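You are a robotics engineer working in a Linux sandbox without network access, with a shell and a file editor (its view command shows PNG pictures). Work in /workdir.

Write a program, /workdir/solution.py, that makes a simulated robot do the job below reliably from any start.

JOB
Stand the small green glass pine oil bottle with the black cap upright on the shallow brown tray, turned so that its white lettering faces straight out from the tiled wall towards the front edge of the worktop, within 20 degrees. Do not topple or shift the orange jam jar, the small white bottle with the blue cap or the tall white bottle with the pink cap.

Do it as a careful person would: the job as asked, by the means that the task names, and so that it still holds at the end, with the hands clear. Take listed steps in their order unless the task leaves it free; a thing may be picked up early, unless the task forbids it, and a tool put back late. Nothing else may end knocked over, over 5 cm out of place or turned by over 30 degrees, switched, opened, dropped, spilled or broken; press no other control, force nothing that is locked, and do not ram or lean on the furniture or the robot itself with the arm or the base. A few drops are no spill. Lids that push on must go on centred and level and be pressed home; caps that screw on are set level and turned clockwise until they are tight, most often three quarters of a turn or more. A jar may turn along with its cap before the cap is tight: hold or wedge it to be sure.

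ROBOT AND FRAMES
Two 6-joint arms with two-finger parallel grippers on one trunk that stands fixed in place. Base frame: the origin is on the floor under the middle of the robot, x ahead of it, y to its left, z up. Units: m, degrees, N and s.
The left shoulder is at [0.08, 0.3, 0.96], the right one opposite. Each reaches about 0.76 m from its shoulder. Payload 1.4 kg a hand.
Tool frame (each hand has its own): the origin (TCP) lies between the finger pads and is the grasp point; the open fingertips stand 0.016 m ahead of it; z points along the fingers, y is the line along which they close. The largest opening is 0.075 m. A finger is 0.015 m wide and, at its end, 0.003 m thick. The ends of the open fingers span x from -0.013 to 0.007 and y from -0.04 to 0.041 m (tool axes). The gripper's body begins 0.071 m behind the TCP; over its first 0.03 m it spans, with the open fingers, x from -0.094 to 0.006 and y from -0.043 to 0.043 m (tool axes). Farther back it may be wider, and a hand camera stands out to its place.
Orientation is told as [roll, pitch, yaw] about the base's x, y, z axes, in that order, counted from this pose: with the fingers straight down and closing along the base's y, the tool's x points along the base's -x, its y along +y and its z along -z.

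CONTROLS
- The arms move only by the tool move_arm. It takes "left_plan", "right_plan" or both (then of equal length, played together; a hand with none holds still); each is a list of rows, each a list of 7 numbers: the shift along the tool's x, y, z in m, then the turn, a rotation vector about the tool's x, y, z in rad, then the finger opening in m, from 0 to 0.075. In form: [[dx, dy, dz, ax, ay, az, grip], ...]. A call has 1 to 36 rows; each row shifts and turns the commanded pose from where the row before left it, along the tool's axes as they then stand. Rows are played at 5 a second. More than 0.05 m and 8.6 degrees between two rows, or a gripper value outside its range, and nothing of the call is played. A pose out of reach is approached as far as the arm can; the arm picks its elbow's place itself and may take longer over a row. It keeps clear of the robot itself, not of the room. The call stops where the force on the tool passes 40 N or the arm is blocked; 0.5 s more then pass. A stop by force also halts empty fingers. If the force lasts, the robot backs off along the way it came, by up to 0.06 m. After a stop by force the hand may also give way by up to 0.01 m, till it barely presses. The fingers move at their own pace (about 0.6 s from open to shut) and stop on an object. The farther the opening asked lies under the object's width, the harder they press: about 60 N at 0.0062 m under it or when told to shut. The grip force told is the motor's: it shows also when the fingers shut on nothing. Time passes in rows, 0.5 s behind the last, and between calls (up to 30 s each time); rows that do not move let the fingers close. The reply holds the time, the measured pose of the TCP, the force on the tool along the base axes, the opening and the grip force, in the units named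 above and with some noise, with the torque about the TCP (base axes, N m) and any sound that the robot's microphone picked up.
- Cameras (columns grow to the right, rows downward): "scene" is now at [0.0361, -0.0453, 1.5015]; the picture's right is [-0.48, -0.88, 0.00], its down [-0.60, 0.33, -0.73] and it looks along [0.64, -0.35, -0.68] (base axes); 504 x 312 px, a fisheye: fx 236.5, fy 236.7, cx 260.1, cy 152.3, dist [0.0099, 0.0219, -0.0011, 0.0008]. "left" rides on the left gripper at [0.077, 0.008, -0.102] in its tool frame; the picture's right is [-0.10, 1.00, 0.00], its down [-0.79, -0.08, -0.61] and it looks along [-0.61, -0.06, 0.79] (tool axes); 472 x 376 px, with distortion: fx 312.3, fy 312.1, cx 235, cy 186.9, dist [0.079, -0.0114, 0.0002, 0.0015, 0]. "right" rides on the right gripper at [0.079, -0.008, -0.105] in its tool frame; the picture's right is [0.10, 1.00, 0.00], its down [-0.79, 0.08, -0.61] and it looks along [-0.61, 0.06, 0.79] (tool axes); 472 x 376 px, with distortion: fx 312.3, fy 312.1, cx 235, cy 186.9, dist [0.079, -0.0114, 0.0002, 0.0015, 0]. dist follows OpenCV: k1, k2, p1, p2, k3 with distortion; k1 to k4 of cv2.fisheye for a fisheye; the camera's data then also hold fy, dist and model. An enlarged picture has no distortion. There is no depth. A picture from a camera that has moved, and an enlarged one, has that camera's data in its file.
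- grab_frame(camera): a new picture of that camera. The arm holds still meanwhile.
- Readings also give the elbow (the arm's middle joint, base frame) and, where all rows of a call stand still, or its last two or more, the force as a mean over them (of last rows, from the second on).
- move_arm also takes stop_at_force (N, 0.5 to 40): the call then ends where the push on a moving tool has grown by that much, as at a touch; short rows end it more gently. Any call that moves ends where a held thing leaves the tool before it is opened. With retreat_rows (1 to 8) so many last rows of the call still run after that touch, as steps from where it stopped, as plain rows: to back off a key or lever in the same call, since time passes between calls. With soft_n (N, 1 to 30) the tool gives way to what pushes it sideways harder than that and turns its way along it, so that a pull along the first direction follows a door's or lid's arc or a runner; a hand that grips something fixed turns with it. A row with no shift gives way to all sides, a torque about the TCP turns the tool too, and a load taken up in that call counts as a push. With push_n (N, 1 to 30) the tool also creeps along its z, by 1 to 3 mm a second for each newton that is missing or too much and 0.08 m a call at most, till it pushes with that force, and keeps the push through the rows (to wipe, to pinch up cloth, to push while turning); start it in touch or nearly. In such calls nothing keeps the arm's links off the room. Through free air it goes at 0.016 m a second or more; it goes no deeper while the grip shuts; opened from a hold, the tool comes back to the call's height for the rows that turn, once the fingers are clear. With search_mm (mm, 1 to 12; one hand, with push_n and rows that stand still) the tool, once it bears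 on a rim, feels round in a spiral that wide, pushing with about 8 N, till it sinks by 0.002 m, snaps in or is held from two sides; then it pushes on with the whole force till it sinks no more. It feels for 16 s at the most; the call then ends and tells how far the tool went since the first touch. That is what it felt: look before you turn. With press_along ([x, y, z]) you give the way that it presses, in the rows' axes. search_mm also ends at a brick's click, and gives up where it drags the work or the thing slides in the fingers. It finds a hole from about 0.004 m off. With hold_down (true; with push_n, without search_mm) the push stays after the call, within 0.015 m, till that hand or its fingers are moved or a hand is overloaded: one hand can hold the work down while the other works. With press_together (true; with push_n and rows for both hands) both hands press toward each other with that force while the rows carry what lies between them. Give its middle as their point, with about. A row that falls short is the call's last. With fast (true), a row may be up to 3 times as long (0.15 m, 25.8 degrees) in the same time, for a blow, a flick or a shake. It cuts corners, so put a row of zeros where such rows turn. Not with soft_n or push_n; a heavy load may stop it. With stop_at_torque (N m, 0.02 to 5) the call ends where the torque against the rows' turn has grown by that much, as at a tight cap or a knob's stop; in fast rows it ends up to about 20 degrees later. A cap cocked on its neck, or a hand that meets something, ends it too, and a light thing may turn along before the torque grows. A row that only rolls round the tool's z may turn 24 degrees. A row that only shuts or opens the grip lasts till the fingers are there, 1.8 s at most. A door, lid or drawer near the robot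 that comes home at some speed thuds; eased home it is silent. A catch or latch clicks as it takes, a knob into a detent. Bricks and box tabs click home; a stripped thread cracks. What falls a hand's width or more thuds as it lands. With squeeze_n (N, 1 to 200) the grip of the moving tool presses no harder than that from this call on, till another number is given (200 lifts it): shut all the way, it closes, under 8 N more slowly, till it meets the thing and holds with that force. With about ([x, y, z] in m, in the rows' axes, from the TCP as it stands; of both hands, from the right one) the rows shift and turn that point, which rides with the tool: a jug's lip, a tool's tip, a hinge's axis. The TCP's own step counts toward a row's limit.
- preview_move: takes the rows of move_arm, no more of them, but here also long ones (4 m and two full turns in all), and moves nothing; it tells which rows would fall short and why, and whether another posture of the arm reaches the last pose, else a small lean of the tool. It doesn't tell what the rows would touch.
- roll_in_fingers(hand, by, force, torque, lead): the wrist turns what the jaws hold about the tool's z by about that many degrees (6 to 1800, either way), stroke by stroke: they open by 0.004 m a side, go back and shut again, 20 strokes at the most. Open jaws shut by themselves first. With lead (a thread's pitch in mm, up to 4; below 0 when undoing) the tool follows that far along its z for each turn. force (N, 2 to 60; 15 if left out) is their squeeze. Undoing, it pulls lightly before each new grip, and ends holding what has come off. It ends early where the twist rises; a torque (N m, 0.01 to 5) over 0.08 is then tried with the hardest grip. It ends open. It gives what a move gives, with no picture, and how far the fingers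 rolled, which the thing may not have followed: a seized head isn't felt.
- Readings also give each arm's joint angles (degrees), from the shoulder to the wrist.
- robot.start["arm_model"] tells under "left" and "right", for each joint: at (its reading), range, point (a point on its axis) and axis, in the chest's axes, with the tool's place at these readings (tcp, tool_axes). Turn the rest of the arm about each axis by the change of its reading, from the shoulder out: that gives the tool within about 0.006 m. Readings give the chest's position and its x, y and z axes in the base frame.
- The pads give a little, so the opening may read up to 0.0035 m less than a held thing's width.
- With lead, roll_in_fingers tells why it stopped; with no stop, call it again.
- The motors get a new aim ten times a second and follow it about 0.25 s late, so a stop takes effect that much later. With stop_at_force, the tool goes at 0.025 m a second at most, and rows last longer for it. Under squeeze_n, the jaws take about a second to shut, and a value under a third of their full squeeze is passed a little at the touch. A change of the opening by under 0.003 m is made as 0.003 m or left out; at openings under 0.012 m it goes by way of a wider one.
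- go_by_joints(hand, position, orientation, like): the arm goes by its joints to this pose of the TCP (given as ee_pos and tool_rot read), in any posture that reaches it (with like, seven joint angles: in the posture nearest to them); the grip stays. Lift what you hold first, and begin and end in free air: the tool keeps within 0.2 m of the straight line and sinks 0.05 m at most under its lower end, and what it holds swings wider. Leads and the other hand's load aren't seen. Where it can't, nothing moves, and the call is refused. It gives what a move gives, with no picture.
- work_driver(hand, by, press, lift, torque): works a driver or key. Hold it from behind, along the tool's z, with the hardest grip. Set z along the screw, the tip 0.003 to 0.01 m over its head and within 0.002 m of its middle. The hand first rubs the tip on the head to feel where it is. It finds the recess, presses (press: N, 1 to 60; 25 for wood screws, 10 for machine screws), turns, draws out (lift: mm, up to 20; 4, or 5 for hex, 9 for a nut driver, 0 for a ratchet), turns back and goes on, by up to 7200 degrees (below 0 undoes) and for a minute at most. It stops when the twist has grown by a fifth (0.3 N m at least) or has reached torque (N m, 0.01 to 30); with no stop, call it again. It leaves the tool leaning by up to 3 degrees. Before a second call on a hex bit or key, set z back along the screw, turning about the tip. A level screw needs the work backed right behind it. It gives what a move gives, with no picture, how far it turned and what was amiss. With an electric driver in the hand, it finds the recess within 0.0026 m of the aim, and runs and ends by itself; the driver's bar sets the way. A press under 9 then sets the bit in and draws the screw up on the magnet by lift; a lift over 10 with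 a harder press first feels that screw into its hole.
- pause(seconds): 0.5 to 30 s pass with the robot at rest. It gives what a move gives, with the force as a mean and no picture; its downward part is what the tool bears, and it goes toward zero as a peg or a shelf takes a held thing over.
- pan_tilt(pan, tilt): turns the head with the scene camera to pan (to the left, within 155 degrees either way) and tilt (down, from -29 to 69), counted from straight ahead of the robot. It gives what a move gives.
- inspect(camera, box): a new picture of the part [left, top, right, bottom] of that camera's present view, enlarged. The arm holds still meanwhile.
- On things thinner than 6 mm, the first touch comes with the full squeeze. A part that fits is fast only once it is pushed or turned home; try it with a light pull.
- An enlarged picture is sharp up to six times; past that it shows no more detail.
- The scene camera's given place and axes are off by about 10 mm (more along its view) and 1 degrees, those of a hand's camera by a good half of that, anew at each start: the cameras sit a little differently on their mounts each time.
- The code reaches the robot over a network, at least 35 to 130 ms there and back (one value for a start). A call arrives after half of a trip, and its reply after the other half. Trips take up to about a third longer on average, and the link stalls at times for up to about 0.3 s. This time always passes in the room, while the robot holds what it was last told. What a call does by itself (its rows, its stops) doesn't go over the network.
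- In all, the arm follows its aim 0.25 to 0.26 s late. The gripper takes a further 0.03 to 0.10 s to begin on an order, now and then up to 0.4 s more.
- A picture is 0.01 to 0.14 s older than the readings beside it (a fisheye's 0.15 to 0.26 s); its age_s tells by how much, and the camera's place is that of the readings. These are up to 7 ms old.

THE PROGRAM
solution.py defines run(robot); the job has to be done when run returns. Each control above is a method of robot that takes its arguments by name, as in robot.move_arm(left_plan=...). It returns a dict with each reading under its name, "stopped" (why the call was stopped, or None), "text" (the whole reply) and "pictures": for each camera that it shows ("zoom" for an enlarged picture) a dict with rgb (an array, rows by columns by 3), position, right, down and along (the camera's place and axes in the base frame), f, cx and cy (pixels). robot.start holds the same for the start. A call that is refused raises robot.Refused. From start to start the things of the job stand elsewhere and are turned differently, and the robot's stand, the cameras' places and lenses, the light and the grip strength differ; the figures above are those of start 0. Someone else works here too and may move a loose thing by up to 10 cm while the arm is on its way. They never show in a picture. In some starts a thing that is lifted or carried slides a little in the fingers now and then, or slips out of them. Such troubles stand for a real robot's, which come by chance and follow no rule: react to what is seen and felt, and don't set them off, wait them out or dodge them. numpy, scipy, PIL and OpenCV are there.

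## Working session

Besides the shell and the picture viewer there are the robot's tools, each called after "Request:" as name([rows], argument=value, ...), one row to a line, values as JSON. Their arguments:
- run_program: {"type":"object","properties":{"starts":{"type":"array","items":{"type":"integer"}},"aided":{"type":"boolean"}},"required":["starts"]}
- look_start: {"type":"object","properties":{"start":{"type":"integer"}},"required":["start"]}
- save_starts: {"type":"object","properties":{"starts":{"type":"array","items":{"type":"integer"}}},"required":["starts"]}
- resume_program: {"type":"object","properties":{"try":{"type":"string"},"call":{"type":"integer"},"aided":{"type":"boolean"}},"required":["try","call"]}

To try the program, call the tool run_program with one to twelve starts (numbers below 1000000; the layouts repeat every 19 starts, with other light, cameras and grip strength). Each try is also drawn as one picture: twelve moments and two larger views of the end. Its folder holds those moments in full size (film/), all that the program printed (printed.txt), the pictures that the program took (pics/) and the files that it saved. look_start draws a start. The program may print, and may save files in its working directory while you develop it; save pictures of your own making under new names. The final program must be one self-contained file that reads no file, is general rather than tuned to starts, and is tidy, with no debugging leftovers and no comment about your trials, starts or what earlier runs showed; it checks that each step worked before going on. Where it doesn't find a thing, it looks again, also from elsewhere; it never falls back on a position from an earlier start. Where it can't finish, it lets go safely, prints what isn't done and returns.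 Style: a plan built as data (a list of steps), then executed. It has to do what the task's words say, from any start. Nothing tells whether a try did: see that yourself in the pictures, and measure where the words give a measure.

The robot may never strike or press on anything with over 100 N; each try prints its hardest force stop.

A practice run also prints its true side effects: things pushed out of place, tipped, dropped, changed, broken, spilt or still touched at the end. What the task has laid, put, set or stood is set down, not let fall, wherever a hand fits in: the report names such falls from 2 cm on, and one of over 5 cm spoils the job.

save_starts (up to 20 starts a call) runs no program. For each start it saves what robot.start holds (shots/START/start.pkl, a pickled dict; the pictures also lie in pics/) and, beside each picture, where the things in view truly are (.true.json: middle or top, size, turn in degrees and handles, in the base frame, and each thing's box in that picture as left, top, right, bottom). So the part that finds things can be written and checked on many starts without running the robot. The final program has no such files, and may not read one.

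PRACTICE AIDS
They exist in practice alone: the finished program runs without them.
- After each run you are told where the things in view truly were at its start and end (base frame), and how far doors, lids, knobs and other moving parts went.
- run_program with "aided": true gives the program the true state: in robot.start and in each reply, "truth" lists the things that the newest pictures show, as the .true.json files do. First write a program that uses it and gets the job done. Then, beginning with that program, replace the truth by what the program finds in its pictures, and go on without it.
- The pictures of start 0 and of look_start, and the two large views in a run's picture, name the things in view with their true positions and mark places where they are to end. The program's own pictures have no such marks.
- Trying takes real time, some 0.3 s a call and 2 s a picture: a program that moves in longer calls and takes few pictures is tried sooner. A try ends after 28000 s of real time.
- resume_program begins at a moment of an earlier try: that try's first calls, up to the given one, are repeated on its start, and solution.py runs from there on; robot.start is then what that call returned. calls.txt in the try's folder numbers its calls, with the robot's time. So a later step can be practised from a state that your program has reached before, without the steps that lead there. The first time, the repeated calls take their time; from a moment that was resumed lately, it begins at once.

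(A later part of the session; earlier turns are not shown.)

```bash
cd /workdir && cat src/c_*.py
```

```text
# ---------------------------------------------------------------- finding things in a picture

LEGIBLE = 0.5
TRIALS = np.vstack([np.zeros(6), np.random.default_rng(0).standard_normal((12000, 6))])


class Fit(NamedTuple):
    pose: np.ndarray
    quality: float           # share of the outline that lies on edges
    certainty: np.ndarray    # inverse covariance of the pose's shift and turn
    lettering: float = 0.0   # how well the words match

    @property
    def likeness(self):
        return self.quality + self.lettering / 4


def camera_pose(picture):
    axes = np.transpose([picture["right"], picture["down"], picture["along"]])
    return frame(picture["position"], spin(unspin(axes)))


class View:
    """An undistorted picture, freed of its colour cast, with the pose that it was taken from."""

    def __init__(self, picture, pose):
        self.eye, self.axes = place_of(pose), turn_of(pose)
        self.f, self.centre = picture["f"], np.array([picture["cx"], picture["cy"]])
        rgb = cv2.GaussianBlur(picture["rgb"].astype(np.float32), (0, 0), 0.8)
        pixels = rgb[::4, ::4].reshape(-1, 3)
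        top = pixels.max(1)
        grey = pixels[(top > 70) & (top < 250) & (pixels.min(1) > 0.68 * top)]
        self.rgb = rgb / np.float32(np.median(grey / grey.mean(1, keepdims=True), 0) if len(grey) > 100 else 1)

    def project(self, points):
        local = (points - self.eye) @ self.axes
        return self.centre + self.f * local[..., :2] / np.maximum(local[..., 2:], 1e-3)

    def ray(self, pixels):
        flat = (pixels - self.centre) / self.f
        return unit(np.concatenate([flat, np.ones_like(flat[..., :1])], -1) @ self.axes.T)

    def middle(self):
        """A point that shows in the middle of the picture."""
        return self.eye + self.ray(np.array(self.rgb.shape[1::-1]) / 2)

    def on_level(self, point, level):
        """Where the line of sight through a point meets a level."""
        sight = point - self.eye
        return self.eye + sight * (level - self.eye[2]) / sight[2]

    def shows(self, pixels):
        return ((pixels > 2) & (pixels < np.array(self.rgb.shape[1::-1]) - 3)).all(-1)

    def sample(self, image, pixels):
        return cv2.remap(image, pixels.astype(np.float32), None, cv2.INTER_LINEAR, borderMode=cv2.BORDER_REPLICATE)

    def plan(self, image, cells, level):
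        """A one-channel image of this view, laid out on a square of level cells."""
        pixels = self.project(np.dstack([cells, np.full(cells.shape[:2], level)]))
        return self.sample(image, pixels) * self.shows(pixels)


def square(size, pitch):
    steps = pitch * np.arange(-round(size / pitch), round(size / pitch) + 1)
    return grid(steps, steps).reshape(len(steps), len(steps), 2)


def patch_match(plan, distance, border):
    """Mean of a plan inside a shape (distance below zero) less its mean in a border round it."""
    inner, ring = distance < 0, (distance > 0.3 * border) & (distance < border)
    return cv2.filter2D(plan, -1, inner / inner.sum() - ring / ring.sum(), borderType=cv2.BORDER_CONSTANT)


def distinct(view, poses, scores, apart):
    """The poses by falling score, without those that lie near the line of sight to a better one."""
    kept = []
    for index in np.argsort(scores)[::-1]:
        sight = place_of(poses[index]) - view.eye
        if all(norm(np.cross(sight, unit(place_of(other) - view.eye))) > apart for other in kept):
            kept.append(poses[index])
    return kept


def guess_trays(view, levels):
    """Rough poses of dull brown patches of the tray's shape on these levels, the likeliest first."""
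    red, blue = view.rgb[..., 0] + 1, view.rgb[..., 2]
    brown = brownness(view.rgb) * ramp(blue / red, 0.42, 0.52) * ramp(red / np.percentile(red, 70), 0.95, 0.75)
    turns, scores, poses = yawed(np.arange(0, 180, 10) * DEGREE), [], []
    shapes = [(abs(square(0.12, 0.005) @ turn[:2, :2]) - TRAY_OUTSIDE).max(2) for turn in turns]
    for level in levels:
        cells = view.on_level(view.middle(), level)[:2] + square(0.5, 0.005)
        plan = view.plan(brown, cells, level + TRAY_RIM)
        matches = np.array([patch_match(plan, shape, 0.02) for shape in shapes])
        match = matches.max(0)
        peaks = (match > 0.25) & (match == cv2.dilate(match, np.ones((21, 21))))
        scores += list(match[peaks])
        poses += list(frame(np.c_[cells[peaks], np.full(peaks.sum(), level)], turns[matches.argmax(0)[peaks]]))
    return distinct(view, poses, scores, 0.1)


def find_neighbour(view, neighbour, around):
    """Where a neighbour stands on the level of a point near it, or None."""
    cells, match = around[:2] + square(0.45, 0.003), 0
    for *colour, height, radius in neighbour.marks:
        plan = view.plan(tinted(view.rgb, *colour), cells, around[2] + height)
        match = match + patch_match(plan, norm(square(0.045, 0.003), axis=2) - radius, 0.012) / len(neighbour.marks)
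    if match.max() < 0.4:
        return None
    good = cells[match > 0.85 * match.max()]
    farthest = good[norm(good - view.eye[:2], axis=1).argmax()]   # labels and mirror images seem nearer
    return good[norm(good - farthest, axis=1) < 0.06].mean(0)


def wall_normal(view):
    """Bearing that points out of the wall, from the level edges that run across the robot's front."""
    grey = view.rgb.mean(2)
    dx, dy = cv2.Scharr(grey, -1, 1, 0), cv2.Scharr(grey, -1, 0, 1)
    across = [cv2.GaussianBlur(x, (0, 0), 4) for x in (dx * dx - dy * dy, 2 * dx * dy, dx * dx + dy * dy)]
    straight = np.hypot(across[0], across[1]) > 0.85 * across[2] + 500
    angle, pixels = np.arctan2(across[1], across[0])[straight] / 2, np.argwhere(straight)[:, ::-1]
    planes = np.cross(view.ray(pixels), view.ray(pixels + np.c_[-np.sin(angle), np.cos(angle)]))
    normals = np.arctan(planes[:, 1] / planes[:, 0])
    tried = np.arange(-40, 40, 0.5) * DEGREE
    return np.pi + tried[np.exp(-((normals - tried[:, None]) / (2 * DEGREE)) ** 2).sum(1).argmax()]


def guess_bottles(view, near, scales, turns):
    """Rough poses of green bodies with a dark cap, at about the distance of a point, the likeliest first."""
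    green = greenness(view.rgb)
    deep = green * ramp(view.rgb[..., 1] - 1.15 * view.rgb[..., 0], -10, 10)
    layers = cv2.GaussianBlur(np.dstack([green, deep, darkness(view.rgb) * (1 - green)]), (0, 0), 1.5)
    spots = np.argwhere(cv2.blur(deep, (5, 5)) > 0.5)[:, ::-1]
    if not len(spots):
        return []
    rays = view.ray(spots[::len(spots) // 1000 + 1])
    body = np.linspace(-0.026, 0.026, 5)
    probes = ((grid(body, (-0.015, -0.006, 0.006, 0.015)), 1, 0.625), (grid(body, (-0.022, 0.022)), 0, -0.5),
              (grid((0.032,), (-0.011, 0.011)), 0, 0.125), (grid((0.048, 0.056), (-0.006, 0.006)), 2, 0.25))
    scores, poses = [], []
    for turn in turns:
        axis = turn[:, 2]
        side = unit(np.cross(rays, axis))
        for scale in scales:
            middles, score = view.eye + scale * norm(near - view.eye) * rays, 0
            for marks, layer, weight in probes:
                pixels = view.project(middles[:, None] + marks[:, :1] * axis + marks[:, 1:] * side[:, None])
                score = score + weight * (view.sample(layers, pixels)[..., layer] * view.shows(pixels)).mean(1)
            scores.append(score)
            poses.append(frame(middles - 0.03 * axis, turn))
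    scores, poses = np.array(scores), np.array(poses)
    best = scores.argmax(0)[scores.max(0) > 0.4], np.flatnonzero(scores.max(0) > 0.4)
    return distinct(view, poses[best], scores[best], 0.05)


def outline(view, parts, pose):
    """For each part: points on its outline that no other part covers, their normals in the picture, its colour."""
    solids = [apply(pose, points) for points, _, _ in parts]
    shadows = [view.project(points).astype(np.float32) for points in solids]
    hulls = [cv2.convexHull(pixels, returnPoints=False).ravel() for pixels in shadows]
    for k, (_, colour, count) in enumerate(parts):
        if not count:
            continue
        hull = np.r_[hulls[k], hulls[k][0]]
        sides = np.diff(shadows[k][hull], axis=0)
        length = np.r_[0, np.cumsum(norm(sides, axis=1))]
        at = (np.arange(count) + 0.5) * length[-1] / count
        rim = np.transpose([np.interp(at, length, values) for values in solids[k][hull].T])
        normals = unit(sides[np.searchsorted(length, at) - 1, ::-1] * [1, -1])
        others = [shadows[j][hulls[j]] for j in range(len(parts)) if j != k]
        free = [all(cv2.pointPolygonTest(other, tuple(pixel), False) < 0 for other in others)
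                for pixel in view.project(rim) + 2 * normals]
        if any(free):
            yield rim[free], normals[free], colour


def edge_table(view, pixels, normals, colour, reach):
    """For each step along each normal: how well an edge with the colour inside it fits there, and its exact offset."""
    steps = np.arange(-reach, reach + 1)
    lines = pixels[:, None] + np.arange(-reach - 7, reach + 8)[:, None] * normals[:, None]
    rgb = np.mean([view.sample(view.rgb, lines + aside * normals[:, None, ::-1] * [1, -1]) for aside in (-1.5, 0, 1.5)], 0)

    def shifted(values, by):
        return values[:, 7 + by:7 + by + len(steps)]

    tint = colour(rgb)
    inside, outside = (np.mean([shifted(tint, by) for by in span], 0) for span in (range(-7, -1), range(2, 8)))
    before, slope, after = (norm(shifted(rgb, by + 1) - shifted(rgb, by - 1), axis=2) for by in (-1, 0, 1))
    contrast = slope / (slope + 6 + 0.15 * shifted(rgb, 0).mean(2))
    mirrored = ramp(normals @ unit(view.axes[2, :2]), -0.3, -0.7)[:, None]   # the steel mirrors things below them
    score = (slope >= np.maximum(before, after)) * contrast * inside * (1 - 0.6 * np.maximum(outside, mirrored))
    fine = np.clip(0.5 * (after - before) / np.maximum(2 * slope - before - after, 1e-3), -0.5, 0.5)
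    return np.minimum(2 * score, 1) * view.shows(pixels)[:, None], steps + fine


def fit_outline(view, parts, start, slack, reaches=(32, 24, 16, 10, 6, 4, 4)):
    """Move a pose till its outline lies on edges. slack: how far it may shift in its own axes and turn in the base's."""
    axes = block_diag(turn_of(start), np.eye(3))
    stiffness, change = axes / np.square(slack) @ axes.T, np.zeros(6)
    for reach in reaches:
        pose = moved(start, change)
        found = [(rim, normals, *edge_table(view, view.project(rim), normals, colour, reach))
                 for rim, normals, colour in outline(view, parts, pose)]
        rim, normals, score, offsets = (np.concatenate(column) for column in zip(*found))
        pull = 1e5 * ((view.project(rim + 1e-5 * np.eye(3)[:, None]) - view.project(rim)) * normals).sum(2).T
        jacobian = np.c_[pull, np.cross(rim - place_of(pose), pull)]
        each, steps, blur = np.arange(len(rim)), np.arange(-reach, reach + 1), max(reach / 8, 1.2)

        votes = (score[:, None] * np.exp(-0.5 * ((steps[:, None] - steps) / blur) ** 2)).max(2)
        trials = TRIALS @ np.linalg.cholesky(inv(jacobian.T @ jacobian / len(rim) / (reach / 4) ** 2 + stiffness)).T
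        hits = np.clip(np.rint(trials @ jacobian.T), -reach, reach).astype(int) + reach
        strain = 0.5 * ((change + trials) @ stiffness * (change + trials)).sum(1)
        step = trials[(votes[each, hits].sum(1) - strain).argmax()]

        for _ in range(4):
            nearness = score * np.exp(-0.5 * ((offsets - (jacobian @ step)[:, None]) / blur) ** 2)
            weighted = jacobian.T * nearness.max(1) / (2 * blur) ** 2
            certainty = weighted @ jacobian
            step = inv(certainty + stiffness) @ (weighted @ offsets[each, nearness.argmax(1)] - stiffness @ change)
        change = change + step
    return Fit(moved(start, change), nearness.max(1).mean(), certainty)


def read_lettering(view, pose, reach):
    """Match the words all round the bottle and up to reach along it. Gives the score and the pose that they imply."""
    pitch, lowest, rows = 0.0005, 0.016, 90
    slides, angles = round(reach / pitch), np.arange(-180, 180, 2) * DEGREE
    normals = np.c_[np.cos(angles), np.sin(angles)] @ pose[:3, :2].T
    heights = lowest + pitch * np.arange(-slides, rows + slides)
    points = place_of(pose) + RADIUS * normals + heights[:, None, None] * pose[:3, 2]
    pixels = view.project(points)
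    facing = np.float32(ramp((normals * unit(view.eye - points)).sum(2), 0.3, 0.6) * view.shows(pixels))
    shade = np.log(view.sample(view.rgb, pixels) @ np.float32([0.5, 0.2, 0.3]) + 12)
    ink = cv2.GaussianBlur(np.minimum(cv2.morphologyEx(shade, cv2.MORPH_TOPHAT, np.ones((21, 1))), 0.5), (0, 0), 1.5)
    words = np.zeros((rows, 71), np.float32)
    for low, high, left, right in WORDS:
        words[round((low - lowest) / pitch):round((high - lowest) / pitch), round(35 + left / 2):round(36 + right / 2)] = 1
    words, blank = cv2.GaussianBlur(words, (0, 0), 1), np.ones_like(words)

    def total(image, mask):
        return cv2.matchTemplate(np.pad(image * facing, ((0, 0), (35, 35)), "wrap"), mask, cv2.TM_CCORR)

    area, all_ink, all_words = total(1, blank) + 1, total(ink, blank), total(1, words)
    scatter = (total(ink ** 2, blank) - all_ink ** 2 / area + 4) * (total(1, words ** 2) - all_words ** 2 / area + 60)
    score = (total(ink, words) - all_ink * all_words / area) / np.sqrt(scatter)
    row, column = np.unravel_index(score.argmax(), score.shape)
    return score.max(), pose @ frame((row - slides) * pitch * UP, yawed(angles[column]))


def fit_bottle(view, starts, shift, lean, swing=0.0):
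    """The best fit of outline and lettering from these rough poses, or None if none looks like the bottle."""
    fits, turn = [], (lean, lean, lean + swing)
    for start in starts:
        fit = fit_outline(view, BOTTLE, start, (shift, shift, shift, *turn))
        score, pose = read_lettering(view, fit.pose, 0.025)
        if score > LEGIBLE:
            fit = fit_outline(view, BOTTLE, pose, (shift, shift, 5e-4, *turn), (16, 10, 6, 4, 4))
            score, pose = read_lettering(view, fit.pose, 0.002)
        if score > LEGIBLE:
            fit = fit._replace(pose=frame(place_of(fit.pose), turn_of(pose)), lettering=score)
        if fit.likeness > 0.42:
            fits.append(fit)
    return max(fits, key=lambda fit: fit.likeness, default=None)


def locate_camera(view, tips):
    """Where a hand camera truly is, judged by the two dark fingertips at known points, or None if they don't show."""
    sights = []
    for left, top in np.rint(view.project(tips) - 40).astype(int):
        patch = view.rgb[top:top + 80, left:left + 80].mean(2)
        dark, light = np.percentile(patch, [5, 70])
        labels = cv2.connectedComponents(np.uint8(patch < 0.45 * dark + 0.55 * light))[1]
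        finger = np.argwhere(labels == np.bincount(labels[-1], minlength=2)[1:].argmax() + 1)[:, ::-1]
        if light < 1.7 * dark or not 200 < len(finger) < 2600 or finger[:, 1].min() < 3:
            return None
        end = finger[finger[:, 1] <= finger[:, 1].min() + 3]
        ray = view.ray(np.array([left + end[:, 0].mean(), top + end[:, 1].min() - 0.5]))
        sights.append(np.eye(3) - np.outer(ray, ray))
    eye = inv(sum(sights)) @ sum(sight @ tip for sight, tip in zip(sights, tips))
    return eye if norm(sights[0] @ (eye - tips[0])) < 0.0015 and norm(eye - view.eye) < 0.022 else None
```

```bash
cd /workdir && cat src/d_*.py src/e_*.py
```

```text
# ---------------------------------------------------------------- cameras and arms

WIDE_OPEN = 0.075
FINGERTIPS = np.array([[0.007, -0.039, 0.014], [0.007, 0.039, 0.014]])
FRICTION = np.array([0.18, 0.55, 0.4, 0.4, 0.3, 0.25]) * DEGREE        # by how much each joint trails its aim
MOST_SAG = 2.5 * DEGREE
MID_POSTURE = np.array([0, 50, 60, 0, 90, 0]) * DEGREE
LEVER = np.array([1, 1, 1, 0.2, 0.2, 0.2])                             # weighs turns against shifts
UNKNOWN_ERRORS = np.diag(np.repeat([2 * DEGREE, 0.01, DEGREE], [6, 3, 3]) ** 2)
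SIGHTING_NOISE = np.diag(np.repeat([0.002, 0.01], 3) ** 2)


class Camera:
    """Takes enlarged pictures. pose is where it is read to be; correction takes that to where it is."""

    def __init__(self, robot, name):
        picture = robot.start["pictures"][name]
        self.robot, self.name, self.fisheye = robot, name, picture.get("model") == "fisheye"
        self.f, self.centre = picture["f"], np.array([picture["cx"], picture["cy"]])
        self.size = np.array(picture["rgb"].shape[1::-1])
        self.pose, self.correction = camera_pose(picture), np.eye(4)

    def enlarge(self, middle, half):
        half = np.minimum(half, self.size / 2)
        middle = np.clip(middle, half, self.size - half)
        box = np.rint([middle - half, middle + half]).astype(int).ravel().tolist()
        picture = self.robot.inspect(camera=self.name, box=box)["pictures"]["zoom"]
        return View(picture, self.correction @ camera_pose(picture))

    def look(self):
        return self.enlarge(self.centre, 0.55 * self.f if self.fisheye else self.size / 2)

    def look_at(self, point, radius):
        x, y, z, _ = inv(self.correction @ self.pose) @ [*point, 1]
        angle = min(np.arctan2(np.hypot(x, y), z), 1.5)
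        offset = (angle if self.fisheye else np.tan(angle)) * unit(np.array([x, y]))
        return self.enlarge(self.centre + self.f * offset, self.f * radius / norm([x, y, z]))


def between(start, goal, parts):
    return moved(start, np.multiply.outer(parts, difference(goal, start)))


def shares(start, goal, pace):
    """Even parts of a move, from 0 to 1, such that no step shifts by more than pace or turns by three times that."""
    change = difference(goal, start)
    return np.linspace(0, 1, int(max(norm(change[:3]), norm(change[3:]) / 3) / pace) + 2)


def felt_at(jacobian, lever):
    """The same motions as they show at the end of a lever."""
    return np.vstack([jacobian[:3] + np.cross(jacobian[3:].T, lever).T, jacobian[3:]])


class Arm:
    """An arm with soft joints. Poses in and out are true ones, as the head camera sees them."""

    def __init__(self, robot, hand):
        start, model = robot.start, robot.start["arm_model"][hand]
        real = norm(model["axis"], axis=1) > 0.5
        chest = frame(start["chest position"], np.transpose(start["chest axes"]))
        self.robot, self.hand, self.camera = robot, hand, Camera(robot, hand)
        self.pivots = apply(chest, np.array(model["point"])[real])
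        self.axes = unit(np.array(model["axis"])[real]) @ turn_of(chest).T
        self.home = np.array(model["at"])[real] * DEGREE
        self.home_tool = chest @ frame(model["tcp"], spin(unspin(np.transpose(model["tool_axes"]))))
        self.limits = (np.array(model["range"])[real] + [6, -6]) * DEGREE
        self.limits[2, 0] = 40 * DEGREE   # with a straighter elbow the arm sways
        self.head = frame(start["pictures"]["scene"]["position"])
        self.joints, self.sag, self.grip = self.home, np.zeros(6), WIDE_OPEN
        self.aim = self.read = self.read_pose(start)
        self.told_mount = self.mount = inv(self.aim) @ self.camera.pose
        self.forget()
        self.note(start)

    def forget(self):
        self.errors, self.doubt = np.zeros(12), UNKNOWN_ERRORS   # of the six joints and of the head camera's pose
        self.correct()

    def read_pose(self, reply):
        turn = Rotation.from_euler("xyz", reply[f"{self.hand}_tool_rot"], degrees=True).as_matrix()
        return frame(reply[f"{self.hand}_ee_pos"], turn @ pointing(0, 0))

    def note(self, reply):
        self.read, self.width = self.read_pose(reply), reply[f"{self.hand}_width"]
        self.joints = self.joints_for(self.read, self.joints, (-np.pi, np.pi))
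        self.correct()

    def correct(self):
        self.drift = moved(self.head, self.errors[6:]) @ inv(self.head)
        self.tool = self.true_pose(self.joints)
        self.camera.pose = self.read @ self.told_mount
        self.camera.correction = self.tool @ self.mount @ inv(self.camera.pose)

    def chain(self, joints):
        """The tool's pose at these joint angles, and its Jacobian."""
        link, pivots, axes = np.eye(4), [], []
        for pivot, axis, angle in zip(self.pivots, self.axes, np.moveaxis(joints - self.home, -1, 0)):
            turn = spin(np.multiply.outer(angle, axis))
            link = link @ frame(pivot - turn @ pivot, turn)
            pivots.append(place_of(link) + turn_of(link) @ pivot)
            axes.append(turn_of(link) @ axis)
        tool = link @ self.home_tool
        return tool, np.moveaxis(np.concatenate([np.cross(axes, place_of(tool) - pivots), axes], -1), 0, -1)

    def true_pose(self, joints):
        return self.drift @ self.chain(joints + self.errors[:6])[0]

    def joints_for(self, goal, joints, limits):
        """The joint angles within the limits that come nearest to a pose."""
        low, high = limits
        for _ in range(40):
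            tool, jacobian = self.chain(joints)
            pull = np.swapaxes(jacobian, -1, -2) * LEVER ** 2
            urge = (pull @ difference(goal, tool)[..., None])[..., 0]
            pinned = np.where(urge > 0, joints >= high, joints <= low)
            step = (inv(pull @ jacobian + np.eye(6) * np.where(pinned, 1e3, 2e-4)[..., None]) @ urge[..., None])[..., 0]
            before, joints = joints, np.clip(joints + step / np.maximum(3 * abs(step).max(-1, keepdims=True), 1), low, high)
            if abs(joints - before).max() < 1e-4:
                break
        return joints

    def readings_for(self, goal, near):
        offsets = self.errors[:6]
        return self.joints_for(inv(self.drift) @ goal, near + offsets, self.limits.T + offsets) - offsets

    def strain(self, goal):
        """A cost for poses near or beyond the limits of the arm's reach, as they truly lie or as they are read."""
        costs = []
        for pose, offsets in ((goal, 0), (inv(self.drift) @ goal, self.errors[:6])):
            low, high = self.limits.T + offsets
            joints = self.joints_for(pose, MID_POSTURE, (low, high))
            margin = np.minimum(joints - low, high - joints).min(-1)
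            shortfall = norm(LEVER * difference(pose, self.chain(joints)[0]), axis=-1)
            costs.append(20 * ramp(margin, 20 * DEGREE, 0) ** 2 + 10000 * shortfall)
        return np.maximum(*costs)

    def learn(self, known, fit):
        """Correct the readings by a thing that the head has placed and the hand has seen.

        Gives the seen pose, corrected; or None, and learns nothing, if the thing can't be where it was.
        """
        tool, jacobian = self.chain(self.joints + self.errors[:6])
        effect = np.hstack([felt_at(jacobian, place_of(known) - place_of(tool)),
                            felt_at(np.eye(6), place_of(known) - place_of(self.head))])
        spread = effect @ self.doubt @ effect.T + inv(fit.certainty / 4 + 1e-3 * np.eye(6)) + SIGHTING_NOISE
        surprise = difference(known, fit.pose)
        if surprise[:3] @ inv(spread[:3, :3] + 0.004 ** 2 * np.eye(3)) @ surprise[:3] > 16:
            return None
        gain, before = self.doubt @ effect.T @ inv(spread), self.tool
        self.errors, self.doubt = self.errors + gain @ surprise, self.doubt - gain @ effect @ self.doubt
        self.correct()
        return self.tool @ inv(before) @ fit.pose

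    def play(self, aims, **options):
        """Send the arm's aim through these poses and wait for it to settle."""
        corners = [self.aim, *aims, aims[-1], aims[-1]]
        aims = np.concatenate([[self.aim], *(between(a, b, shares(a, b, 0.045)[1:]) for a, b in zip(corners, corners[1:]))])
        steps = inv(aims[:-1]) @ aims[1:]
        rows = np.c_[place_of(steps), unspin(turn_of(steps)), np.full(len(steps), self.grip)].tolist()
        for first in range(0, len(rows), 36):
            reply = self.robot.move_arm(**{f"{self.hand}_plan": rows[first:first + 36]}, **options)
            self.aim = aims[min(first + 36, len(rows))]
            self.note(reply)
            if reply["stopped"] or "out of reach" in reply["text"]:
                self.aim, self.sag = self.read, np.zeros(6)
                raise Trouble(f"the {self.hand} arm was stopped: {reply['stopped'] or 'out of reach'}")

    def set_grip(self, width, **options):
        self.grip = width
        self.play([self.aim], **options)

    def move(self, goal, pace=0.035):
        """Go straight to a pose, aiming ahead by the joints' sag and friction."""
        time = shares(self.tool, goal, pace / 1.5)
        eased = time ** 2 * (3 - 2 * time)
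        joints = self.readings_for(between(self.tool, goal, eased), self.joints)
        ways = np.clip(np.gradient(joints, eased, axis=0) / (0.3 * DEGREE), -1, 1)
        self.play(self.chain(joints + self.sag + FRICTION * ways)[0])
        sag = self.sag + joints[-1] - self.joints
        self.sag = sag / max(abs(sag).max() / MOST_SAG, 1)

    def miss(self, goal):
        return norm(LEVER * difference(goal, self.tool))

    def reach(self, goal, within, pace=0.02):
        """Move to a pose and make up for what the arm falls short."""
        for _ in range(4):
            self.move(goal, pace)
            if self.miss(goal) < within:
                return
        if self.miss(goal) > within + 0.008:
            raise Trouble(f"the {self.hand} hand stays {self.miss(goal):.3f} m from where it is sent")


# ---------------------------------------------------------------- choosing a grasp and a way

GRIPPER = np.array([  # balls that hold it at its working opening: x, y, z and radius in the tool's frame
    (-0.003, -0.030, 0.008, 0.006), (-0.003, 0.030, 0.008, 0.006),
    (-0.012, -0.031, -0.022, 0.011), (-0.012, 0.031, -0.022, 0.011),
    (-0.030, -0.028, -0.055, 0.019), (-0.030, 0.028, -0.055, 0.019),
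    (-0.025, 0, -0.095, 0.045), (-0.070, 0, -0.095, 0.045), (-0.040, 0, -0.170, 0.050),
    (0.076, -0.012, -0.104, 0.02), (0.076, 0.012, -0.104, 0.02)])
BODY = np.array([(0, 0, 0.0185, RADIUS), (0, 0, 0.05, RADIUS), (0, 0, 0.082, 0.011)])
GRASPS = (  # height on the bottle, tilt of the fingers in degrees, cost
    (0.036, 45, 1), (0.036, 50, 0), (0.038, 55, 0), (0.042, 58, 1), (0.047, 61, 3), (0.052, 64, 7))
LYING_GRASPS = ((0.046, 45), (0.052, 52))   # from the cap's end, so that the camera is on top once the bottle stands
DEPTH_STANDING, DEPTH_LYING = 0.003, -0.005   # of the grasp point beyond the bottle's axis
APPROACH = (0.15, 0.085, 0.045, 0)      # back from the grasp
CLIMB_STANDING, CLIMB_LYING = 0.24, 0.8   # how steeply the hand comes down to it
RETREAT = (0.06, 0.035)
TRUNK_RADIUS = 0.2
LIFT, CARRY_STEP = 0.034, 0.02
HOPELESS = 150


def crowding(gap, room):
    return np.maximum(1 - gap.min(-1) / room, 0) ** 3


class Scene(NamedTuple):
    tray: np.ndarray
    facing: float            # bearing that points out of the wall
    neighbours: dict         # name: place
    bottle: Fit = None

    @property
    def level(self):
        return self.tray[2, 3]

    def agrees_with(self, other):
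        return all(norm(place_of(a) - place_of(b)) < 0.015
                   for a, b in ((self.tray, other.tray), (self.bottle.pose, other.bottle.pose)))

    def beyond(self, points, half_sides):
        """How far points lie outside a rectangle round the tray's middle."""
        return (abs(((points - place_of(self.tray)) @ turn_of(self.tray))[..., :2]) - half_sides).max(-1)

    def ground(self, point):
        return self.level + TRAY_FLOOR * (self.beyond(point, TRAY_INSIDE) < 0)

    def over_rim(self, foot):
        return (self.beyond(foot, TRAY_INSIDE) > -RADIUS - 0.008) & (self.beyond(foot, TRAY_OUTSIDE) < RADIUS + 0.012)

    def settled(self, view, pose):
        """A bottle pose, slid along the line of sight till it stands or lies on the worktop or the tray."""
        pose, height = (aligned(pose, UP), 0) if stands(pose) else (aligned(pose, unit(pose[:3, 2] * [1, 1, 0])), RADIUS)
        ground = self.ground(view.on_level(place_of(pose), self.level + height))
        return frame(view.on_level(place_of(pose), ground + height), turn_of(pose))

    def risk(self, pose, balls, lowest=0.01):
        """A cost for bringing these balls near the trunk, a neighbour, or less than lowest over the worktop or the rim."""
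        points, radii = apply(pose, balls[:, :3]), balls[:, 3]
        heights, cost = points[..., 2] - self.level, 40 * crowding(norm(points[..., :2], axis=-1) - TRUNK_RADIUS - radii, 0.03)
        if lowest:
            rim = np.hypot(np.maximum(abs(self.beyond(points, TRAY_OUTSIDE - 0.004)) - 0.004, 0), np.maximum(heights - TRAY_RIM, 0))
            cost = cost + 30 * crowding(np.minimum(heights, rim) - radii, lowest)
        for name, place in self.neighbours.items():
            aside = norm(points[..., :2] - place, axis=-1)
            gaps = np.min([np.maximum(aside - radius, heights - height) for radius, height in NEIGHBOURS[name].bulk], 0)
            cost = cost + NEIGHBOURS[name].care * crowding(gaps - radii, 0.032)
        return cost

    def faults(self):
        """What is still amiss with the bottle."""
        pose = self.bottle.pose
        checks = (("upright", stands(pose)),
                  ("on the tray", self.beyond(place_of(pose), TRAY_INSIDE) < 0.004 - RADIUS),
                  ("facing out from the wall",
                   self.bottle.lettering > LEGIBLE and abs(wrap(bearing(pose[:3, 0]) - self.facing)) < 14 * DEGREE))
        return [f"the bottle is not {what}" for what, good in checks if not good]


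class Choice(NamedTuple):
    cost: float
    arm: Arm
    grasp: np.ndarray        # the tool's pose on the bottle
    goal: np.ndarray         # the pose in which the bottle is to rest


def approaching(bottle, grasp, back):
    climb = np.where(stands(bottle), CLIMB_STANDING, CLIMB_LYING)
    return drawn_back(bottle @ grasp, back, back * climb[..., None])


def taking_cost(scene, arm, bottle, grasp):
    risks = [scene.risk(approaching(bottle, grasp, back), GRIPPER) for back in APPROACH]
    return arm.strain(bottle @ grasp) + np.max(risks, 0)


def leaving_cost(scene, arm, bottle, grasp):
    risks = [scene.risk(tool, GRIPPER) for tool in (bottle @ grasp, drawn_back(bottle @ grasp, *RETREAT))]
    return arm.strain(bottle @ grasp) + np.max(risks, 0) + scene.risk(bottle, BODY, 0)


def best_goals(scene, arm, grasp, sides):
    """For a grasp from each of these sides of the bottle: the least cost of standing it on the tray, and its pose there."""
    angles = np.arange(0, 360, 5) * DEGREE
    spots = apply(scene.tray, grid(np.linspace(-0.05, 0.05, 11), (0,), (TRAY_FLOOR,)))
    goals = frame(spots[:, None], yawed(scene.facing + angles))
    cost = leaving_cost(scene, arm, goals, grasp)
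    cost += 30 * crowding(-scene.beyond(spots, TRAY_INSIDE - RADIUS)[:, None, None], 0.025)
    cost += 20 * norm(spots - place_of(scene.tray), axis=1)[:, None]
    askew = abs(wrap(angles - sides[:, None])) / DEGREE
    total = cost + np.where(askew < 11, askew ** 2 / 10, 30 + askew / 4)[:, None]   # more than a little takes another round
    total = total.reshape(len(sides), -1)
    return total.min(1), goals.reshape(-1, 4, 4)[total.argmin(1)] @ frame(turn=yawed(-sides))


def placing_choices(scene, arm):
    """For each way to hold the standing bottle, the best side to take it from and the best place on the tray."""
    angles = np.arange(0, 360, 5) * DEGREE
    sides = frame(turn=yawed(angles))
    for height, tilt, cost in GRASPS:
        grasp = frame((DEPTH_STANDING, 0, height), pointing(0, tilt * DEGREE))
        take = cost + taking_cost(scene, arm, scene.bottle.pose @ sides, grasp)
        if take.min() < HOPELESS:
            leave, goals = best_goals(scene, arm, grasp, angles)
            best = (take + leave).argmin()
            yield Choice(take[best] + leave[best], arm, sides[best] @ grasp, goals[best])


def righting_choices(scene, arm):
    """For each way to hold the lying bottle, the best place near by to stand it."""
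    bottle = scene.bottle.pose
    side = frame(turn=yawed(bearing(-bottle[2, :3])))   # turns its x downwards
    shifts = grid(*[np.linspace(-0.06, 0.06, 7)] * 2, (0,))
    spots = apply(bottle, 0.045 * UP) + shifts
    spots[:, 2] = scene.ground(spots)
    goals = frame(spots[:, None], yawed(np.arange(0, 360, 10) * DEGREE))
    cost = 200 * norm(shifts, axis=1) + HOPELESS * scene.over_rim(spots)
    for height, tilt in LYING_GRASPS:
        grasp = frame((DEPTH_LYING, 0, height), pointing(np.pi, -tilt * DEGREE))
        take = taking_cost(scene, arm, bottle @ side, grasp)
        if take < HOPELESS:
            leave = cost[:, None] + leaving_cost(scene, arm, goals, grasp)
            yield Choice(take + leave.min(), arm, side @ grasp, goals.reshape(-1, 4, 4)[leave.argmin()] @ inv(side))


def choices(scene, arm):
    return (placing_choices if stands(scene.bottle.pose) else righting_choices)(scene, arm)


def carrying_way(scene, arm, held, goal):
    """Bottle poses, a short step apart, along the safest low arc from where it is held to a goal."""
    parts = np.linspace(0, 1, 49)
    straight = between(arm.tool, goal @ inv(held), parts)
    bends = grid(np.linspace(-0.08, 0.08, 9), np.linspace(-0.08, 0.08, 9), (0,))
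    tools = frame(place_of(straight) + 4 * (parts * (1 - parts))[:, None] * bends[:, None], turn_of(straight))
    probes = tools[:, 4:-4:4]
    lengths = norm(np.diff(place_of(tools), axis=1), axis=2).sum(1)
    cost = (arm.strain(probes) + scene.risk(probes, GRIPPER) + scene.risk(probes @ held, BODY)).mean(1) + 20 * lengths
    if cost.min() > HOPELESS / 3:
        raise Trouble("there is no clear way to carry the bottle")
    stops = [arm.tool @ held]
    for pose in tools[cost.argmin(), :-2] @ held:
        if norm(LEVER * difference(pose, stops[-1])) > CARRY_STEP:
            stops.append(pose)
    return stops[1:] + [goal]
```

```bash
cd /workdir && cat src/f_*.py
```

```text
# ---------------------------------------------------------------- the job

HEAD_POSES = ((0, 42), (30, 42), (-30, 42), (0, 58), (0, 28))
WORKTOP_LEVELS = np.arange(0.7, 1.15, 0.04)
TRAVEL_HEIGHT = 0.23
OPENING = 0.058
SQUEEZE = 25
BODY_WIDTH = (0.030, 0.041)
HIGHEST_HOLD, CAP_HEIGHT = 0.059, 0.08
ROUNDS = 9


class Job:
    """The steps of the job. Each checks its outcome and raises Trouble if it has not worked."""

    def __init__(self, robot):
        self.robot, self.head = robot, Camera(robot, "scene")
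        self.arms = [Arm(robot, hand) for hand in ("left", "right")]
        self.arm = None       # the arm that is out of its parking place
        self.scene = self.choice = self.head_pose = None
        self.levels = WORKTOP_LEVELS
        self.confirmed = False    # whether the last two looks round have shown the same
        self.bottle = None    # the bottle's pose as the hand camera last saw it
        self.held = None      # its pose in the tool's frame while it is held

    # -- seeing

    def turn_head(self, pan, tilt):
        self.robot.pan_tilt(pan=pan, tilt=tilt)
        view = self.head.look()
        self.head.pose = frame(view.eye, view.axes)
        return view

    def fit_tray(self, camera, guess):
        lean = 0.01 if camera is self.head else 0.07
        fit = fit_outline(camera.look_at(place_of(guess), 0.15), TRAY, guess, (0.05, 0.05, 0.05, lean, lean, 0.2))
        return aligned(fit.pose, UP) if fit.quality > 0.47 else None

    def find_tray(self, camera, view):
        for guess in guess_trays(view, self.levels)[:3]:
            tray = self.fit_tray(camera, guess)
            if tray is not None:
                return tray
        return None

    def find_bottle(self, camera, view):
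        scene, lean, fits = self.scene, 0.02 if camera is self.head else 0.07, []
        for turns in (STANDING, LYING):
            for guess in guess_bottles(view, place_of(scene.tray), np.geomspace(0.6, 1.6, 8), turns)[:3]:
                middle = view.on_level(apply(guess, 0.03 * UP)[0], scene.level + 0.03)
                close = camera.look_at(middle + 0.01 * UP, 0.1)
                for ways in (STANDING, LYING):
                    fit = fit_bottle(close, guess_bottles(close, middle, (0.92, 1, 1.08), ways)[:1], 0.05, lean, 0.15)
                    if fit and abs(fit.pose[2, 3] - scene.level) < 0.05:
                        fits.append(fit._replace(pose=scene.settled(close, fit.pose)))
                best = max(fits, key=lambda fit: fit.likeness + 0.05 * stands(fit.pose), default=None)
                if best and best.likeness > 0.7:
                    return best
        return max(fits, key=lambda fit: fit.likeness + 0.05 * stands(fit.pose), default=None)

    def find_neighbours(self, view):
        places = {name: find_neighbour(view, looks, place_of(self.scene.tray)) for name, looks in NEIGHBOURS.items()}
        return {name: place for name, place in places.items() if place is not None}

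    def take_in(self, camera, view):
        """Add to the scene what a view shows of the things that are still missing."""
        if self.scene is None:
            tray = self.find_tray(camera, view)
            if tray is None:
                return
            self.scene, self.levels = Scene(tray, wall_normal(view), {}), [tray[2, 3]]
        self.scene = self.scene._replace(bottle=self.scene.bottle or self.find_bottle(camera, view),
                                         neighbours=self.find_neighbours(view) | self.scene.neighbours)

    def missing(self):
        return "tray" if self.scene is None else "bottle" if self.scene.bottle is None else None

    def search(self, arm):
        """Look over the worktop from a raised hand, first towards the middle."""
        self.arm = arm
        if self.scene:
            self.check_camera()
            self.sight_tray(bearing(place_of(self.scene.tray) - arm.pivots[0]))
        place = place_of(arm.home_tool) + [0.08, 0, 0]
        for heading in np.sign(place[1]) * np.array([-65, -45, -20, 10]) * DEGREE:
            self.travel(self.aloft(frame(place, pointing(heading, 35 * DEGREE))))
            self.take_in(arm.camera, arm.camera.look())
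            if not self.missing():
                break
        self.park()

    def survey(self):
        """Find the things afresh: from the head, and from the hands what the head doesn't see."""
        before, self.scene = None if self.missing() else self.scene, None
        for head_pose in HEAD_POSES:
            if self.scene is None:
                self.head_pose = head_pose
            self.take_in(self.head, self.turn_head(*head_pose))
            if not self.missing() and len(self.scene.neighbours) == len(NEIGHBOURS):
                break
        for arm in self.free_arms():
            if self.missing():
                self.search(arm)
        if self.missing():
            raise Trouble(f"the {self.missing()} is not to be seen")
        self.confirmed = before is not None and self.scene.agrees_with(before)
        self.bottle = self.scene.bottle.pose

    def check_tray(self):
        """See from the head that the tray has not gone elsewhere."""
        view, known = self.turn_head(*self.head_pose), self.scene.tray
        for guess in [known, *guess_trays(view, [self.scene.level])[:2]]:
            tray = self.fit_tray(self.head, guess)
            if tray is None:
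                continue
            tray = frame(view.on_level(place_of(tray), self.scene.level), turn_of(tray))
            if norm(place_of(tray) - place_of(known)) > 0.012:
                self.scene = self.scene._replace(tray=tray)
                raise Trouble("the tray has moved")
            break
        return view

    def check_scene(self):
        for name, place in self.find_neighbours(self.check_tray()).items():
            if norm(place - self.scene.neighbours.get(name, place)) > 0.03 and not self.confirmed:
                raise Trouble(f"the {name} seems to have moved")

    # -- moving the empty hand

    def free_arms(self):
        return [self.arm] if self.arm else self.arms

    def aloft(self, tool):
        level = self.scene.level if self.scene else self.arm.home_tool[2, 3] - 0.1
        return raised(tool, max(level + TRAVEL_HEIGHT - tool[2, 3], 0))

    def travel(self, goal):
        for pose in (self.aloft(self.arm.tool), self.aloft(goal), goal):
            if self.arm.miss(pose) > 0.015:
                self.arm.move(pose)

    def park(self):
        arm = self.arm
        self.travel(arm.true_pose(arm.home))
        arm.forget()
        self.arm = None

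    # -- the steps

    def choose(self):
        options = [choice for arm in self.free_arms() for choice in choices(self.scene, arm)]
        self.choice = min(options, key=lambda choice: choice.cost, default=None)
        if self.choice is None or self.choice.cost > HOPELESS:
            raise Trouble("no hand can get at the bottle and the tray safely")
        self.arm = self.choice.arm

    def check_camera(self):
        """Find where the hand camera sits by the fingertips, seen against the light wall."""
        arm = self.arm
        if arm.mount is not arm.told_mount:
            return
        arm.set_grip(WIDE_OPEN)
        place = (place_of(self.scene.tray) + place_of(arm.home_tool)) / 2
        for turn, tilt in ((0, 60), (-20, 68), (20, 68)):
            axes = pointing(self.scene.facing + (180 + turn) * DEGREE, tilt * DEGREE)
            self.travel(self.aloft(frame(place, axes)))
            eye = locate_camera(arm.camera.look(), apply(arm.tool, FINGERTIPS))
            if eye is not None:
                arm.mount = frame(apply(inv(arm.tool), eye)[0], turn_of(arm.mount))
                arm.correct()
                return
        print("The fingertips don't show clearly; the hand camera's place is taken as told.")

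    def sight_goal(self):
        """See the tray from the hand, turned much as it will be when it stands the bottle there."""
        self.sight_tray(bearing((self.choice.goal @ self.choice.grasp)[:3, 2]))

    def sight_tray(self, heading):
        """Correct the arm's readings by the tray, seen from the hand along about this heading."""
        arm, tray = self.arm, self.scene.tray
        turns = np.arange(-180, 180, 15) * DEGREE
        lookouts = drawn_back(frame(place_of(tray), pointing(heading + turns, 32 * DEGREE)), 0.22, 0.17)
        for lookout in lookouts[np.argsort(arm.strain(lookouts) + self.scene.risk(lookouts, GRIPPER) + 5 * abs(turns))[:3]]:
            self.travel(lookout)
            view = arm.camera.look()
            guesses = [view.eye + norm(place_of(tray) - view.eye) * unit(place_of(guess) - view.eye)
                       for guess in guess_trays(view, [self.scene.level])[:2]]
            starts = frame(np.array([place_of(tray), *guesses]), turn_of(tray))
            fits = [fit_outline(view, TRAY, start, (0.04, 0.04, 0.04, 0.07, 0.07, 0.1)) for start in starts]
            fit = max(fits, key=lambda fit: fit.quality)
            if fit.quality > 0.42:
                if arm.learn(tray, fit) is None:
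                    raise Trouble("the tray has moved")
                return
        raise Trouble("the hand camera doesn't find the tray")

    def sight_bottle(self):
        arm, known = self.arm, self.scene.bottle.pose
        middle = apply(self.bottle, 0.045 * UP)[0]
        view = arm.camera.look_at(middle, 0.1)
        guesses = guess_bottles(view, middle, (0.85, 0.92, 1, 1.08, 1.17), (turn_of(known),))
        fit = fit_bottle(view, [self.bottle, *guesses[:1]], 0.02, 0.07)
        if fit and norm(fit.pose[:2, 3] - self.bottle[:2, 3]) > 0.028 and not self.confirmed:
            raise Trouble("the bottle seems to have moved")
        seen = fit and arm.learn(aligned(frame(place_of(known), turn_of(fit.pose)), known[:3, 2]), fit)
        if seen is None:
            raise Trouble("the bottle is no longer where it was")
        self.bottle = frame(place_of(seen) + 0.036 * (seen[:3, 2] - known[:3, 2]), turn_of(known))

    def grasp_pose(self, back=0.0):
        return approaching(self.bottle, self.choice.grasp, back)

    def hover(self, back):
        self.arm.grip = OPENING
        self.travel(self.grasp_pose(back))
        self.sight_bottle()

    def close_in(self, back):
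        self.choose()
        self.arm.reach(self.grasp_pose(back), 0.008)
        self.sight_bottle()

    def straddle(self):
        self.choose()
        for _ in range(3):
            self.arm.reach(self.grasp_pose(), 0.004, 0.01)
            self.sight_bottle()
            if norm(place_of(self.grasp_pose()) - place_of(self.arm.tool)) < 0.004:
                return
        if self.arm.miss(self.grasp_pose()) > 0.01:
            raise Trouble("the fingers don't get round the bottle")

    def grip(self):
        arm = self.arm
        arm.set_grip(0.0, squeeze_n=8)
        self.held = inv(arm.tool) @ self.bottle
        self.check_width()
        arm.set_grip(0.0, squeeze_n=SQUEEZE)
        self.check_hold()

    def check_width(self):
        if not BODY_WIDTH[0] < self.arm.width < BODY_WIDTH[1]:
            raise Trouble(f"the fingers stand at {self.arm.width:.3f} m, not on the bottle's body")

    def check_hold(self):
        """See how the bottle now sits in the fingers."""
        arm = self.arm
        self.check_width()
        expected = arm.tool @ self.held
        starts = expected @ frame(np.outer((0, -0.012, 0.012), UP))
        fit = fit_bottle(arm.camera.look(), starts, 0.008, 0.004) or fit_bottle(arm.camera.look(), starts, 0.015, 0.15)
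        if fit is None:
            raise Trouble("the bottle doesn't show between the fingers")
        tilted = fit.pose[:3, 2] @ expected[:3, 2] < np.cos(8 * DEGREE)
        seen = aligned(frame(place_of(fit.pose), turn_of(expected)), (fit.pose if tilted else expected)[:3, 2])
        self.held = inv(arm.tool) @ seen
        if inv(self.held)[2, 3] > HIGHEST_HOLD and self.scene.beyond(place_of(expected), TRAY_INSIDE) > -RADIUS:
            raise Trouble("the bottle has slid too far down in the fingers")

    def bring(self, bottle, within):
        self.arm.reach(bottle @ inv(self.held), within, 0.015)
        self.check_hold()

    def lift(self):
        self.bring(drawn_back(self.grasp_pose(), 0.02, LIFT) @ inv(self.choice.grasp), 0.006)

    def carry(self):
        for pose in carrying_way(self.scene, self.arm, self.held, raised(self.choice.goal, LIFT - TRAY_FLOOR)):
            self.bring(pose, 0.01)

    def foot_height(self):
        bottle = self.arm.tool @ self.held
        return min(apply(bottle, BOTTLE[0][0])[:, 2]) - self.scene.ground(place_of(bottle))

    def lower(self):
        self.bring(raised(self.choice.goal, 0.014), 0.004)

    def touch_down(self):
        """Sink in short steps till the hand comes no lower."""
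        arm, stalls = self.arm, 0
        for _ in range(20):
            before = arm.tool[2, 3]
            arm.move(raised(arm.tool, -0.004), 0.004)
            stalls = stalls + 1 if before - arm.tool[2, 3] < 0.0015 else 0
            if stalls >= (2 if self.foot_height() < 0.008 else 4):
                return
        raise Trouble("the bottle finds no footing")

    def let_go(self):
        self.held = None
        self.arm.set_grip(OPENING)
        if self.arm.width < OPENING - 0.01:
            raise Trouble("the fingers don't open")

    def withdraw(self):
        self.arm.move(drawn_back(self.arm.tool, *RETREAT), 0.015)
        self.park()

    def put_aside(self):
        """Stand the held bottle on the nearest flat place."""
        arm, scene = self.arm, self.scene
        if arm.width < BODY_WIDTH[0]:
            self.held = inv(arm.tool) @ frame(place_of(arm.tool) - CAP_HEIGHT * UP, turn_of(arm.tool @ self.held))
        if scene.over_rim(place_of(arm.tool @ self.held)):
            arm.reach(raised(arm.tool, np.clip(0.025 - self.foot_height(), 0.001, 0.022)), 0.006)
            shifts = grid(*[np.linspace(-0.06, 0.06, 13)] * 2, (0,))
            tools = frame(shifts) @ arm.tool
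            cost = arm.strain(tools) + scene.risk(tools, GRIPPER) + scene.risk(tools @ self.held, BODY, 0)
            cost += HOPELESS * scene.over_rim(place_of(tools @ self.held)) + 300 * norm(shifts, axis=1)
            arm.reach(tools[cost.argmin()], 0.005, 0.01)
        self.touch_down()

    def recover(self):
        """Set down what is held, let go and park, as far as each of these works."""
        if self.arm:
            holding = self.held is not None and self.arm.width > 0.012
            for action in [self.put_aside] * holding + [self.let_go, self.withdraw]:
                try:
                    action()
                except (Trouble, self.robot.Refused) as trouble:
                    print(f"While getting clear: {trouble}.")


class Step(NamedTuple):
    name: str
    action: callable
    arguments: tuple = ()


PLAN = [
    Step("choose a hand", Job.choose),
    Step("check the hand camera", Job.check_camera),
    Step("sight the tray", Job.sight_goal),
    Step("choose the side", Job.choose),
    Step("hover before the bottle", Job.hover, (APPROACH[0],)),
    Step("close in", Job.close_in, (APPROACH[1],)),
    Step("line up", Job.close_in, (APPROACH[2],)),
    Step("bring the fingers round the bottle", Job.straddle),
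    Step("grip", Job.grip),
    Step("lift", Job.lift),
    Step("see that nothing has moved", Job.check_scene),
    Step("carry the bottle over the tray and turn it", Job.carry),
    Step("see that the tray is still there", Job.check_tray),
    Step("lower", Job.lower),
    Step("set the bottle down", Job.touch_down),
    Step("let go", Job.let_go),
    Step("withdraw", Job.withdraw),
]


def run(robot):
    job = Job(robot)
    for rounds_left in reversed(range(ROUNDS + 1)):
        doing = "look round"
        try:
            job.survey()
            undone = job.scene.faults()
            if not undone:
                print("Done: the bottle stands on the tray with its lettering facing out from the wall.")
                return
            for doing, action, arguments in PLAN if rounds_left else ():
                action(job, *arguments)
        except (Trouble, robot.Refused) as trouble:
            undone = [f"could not {doing}: {trouble}"]
            print(f"Could not {doing}: {trouble}.")
            job.recover()
    print(f"Not done: {'; '.join(undone)}.")
```

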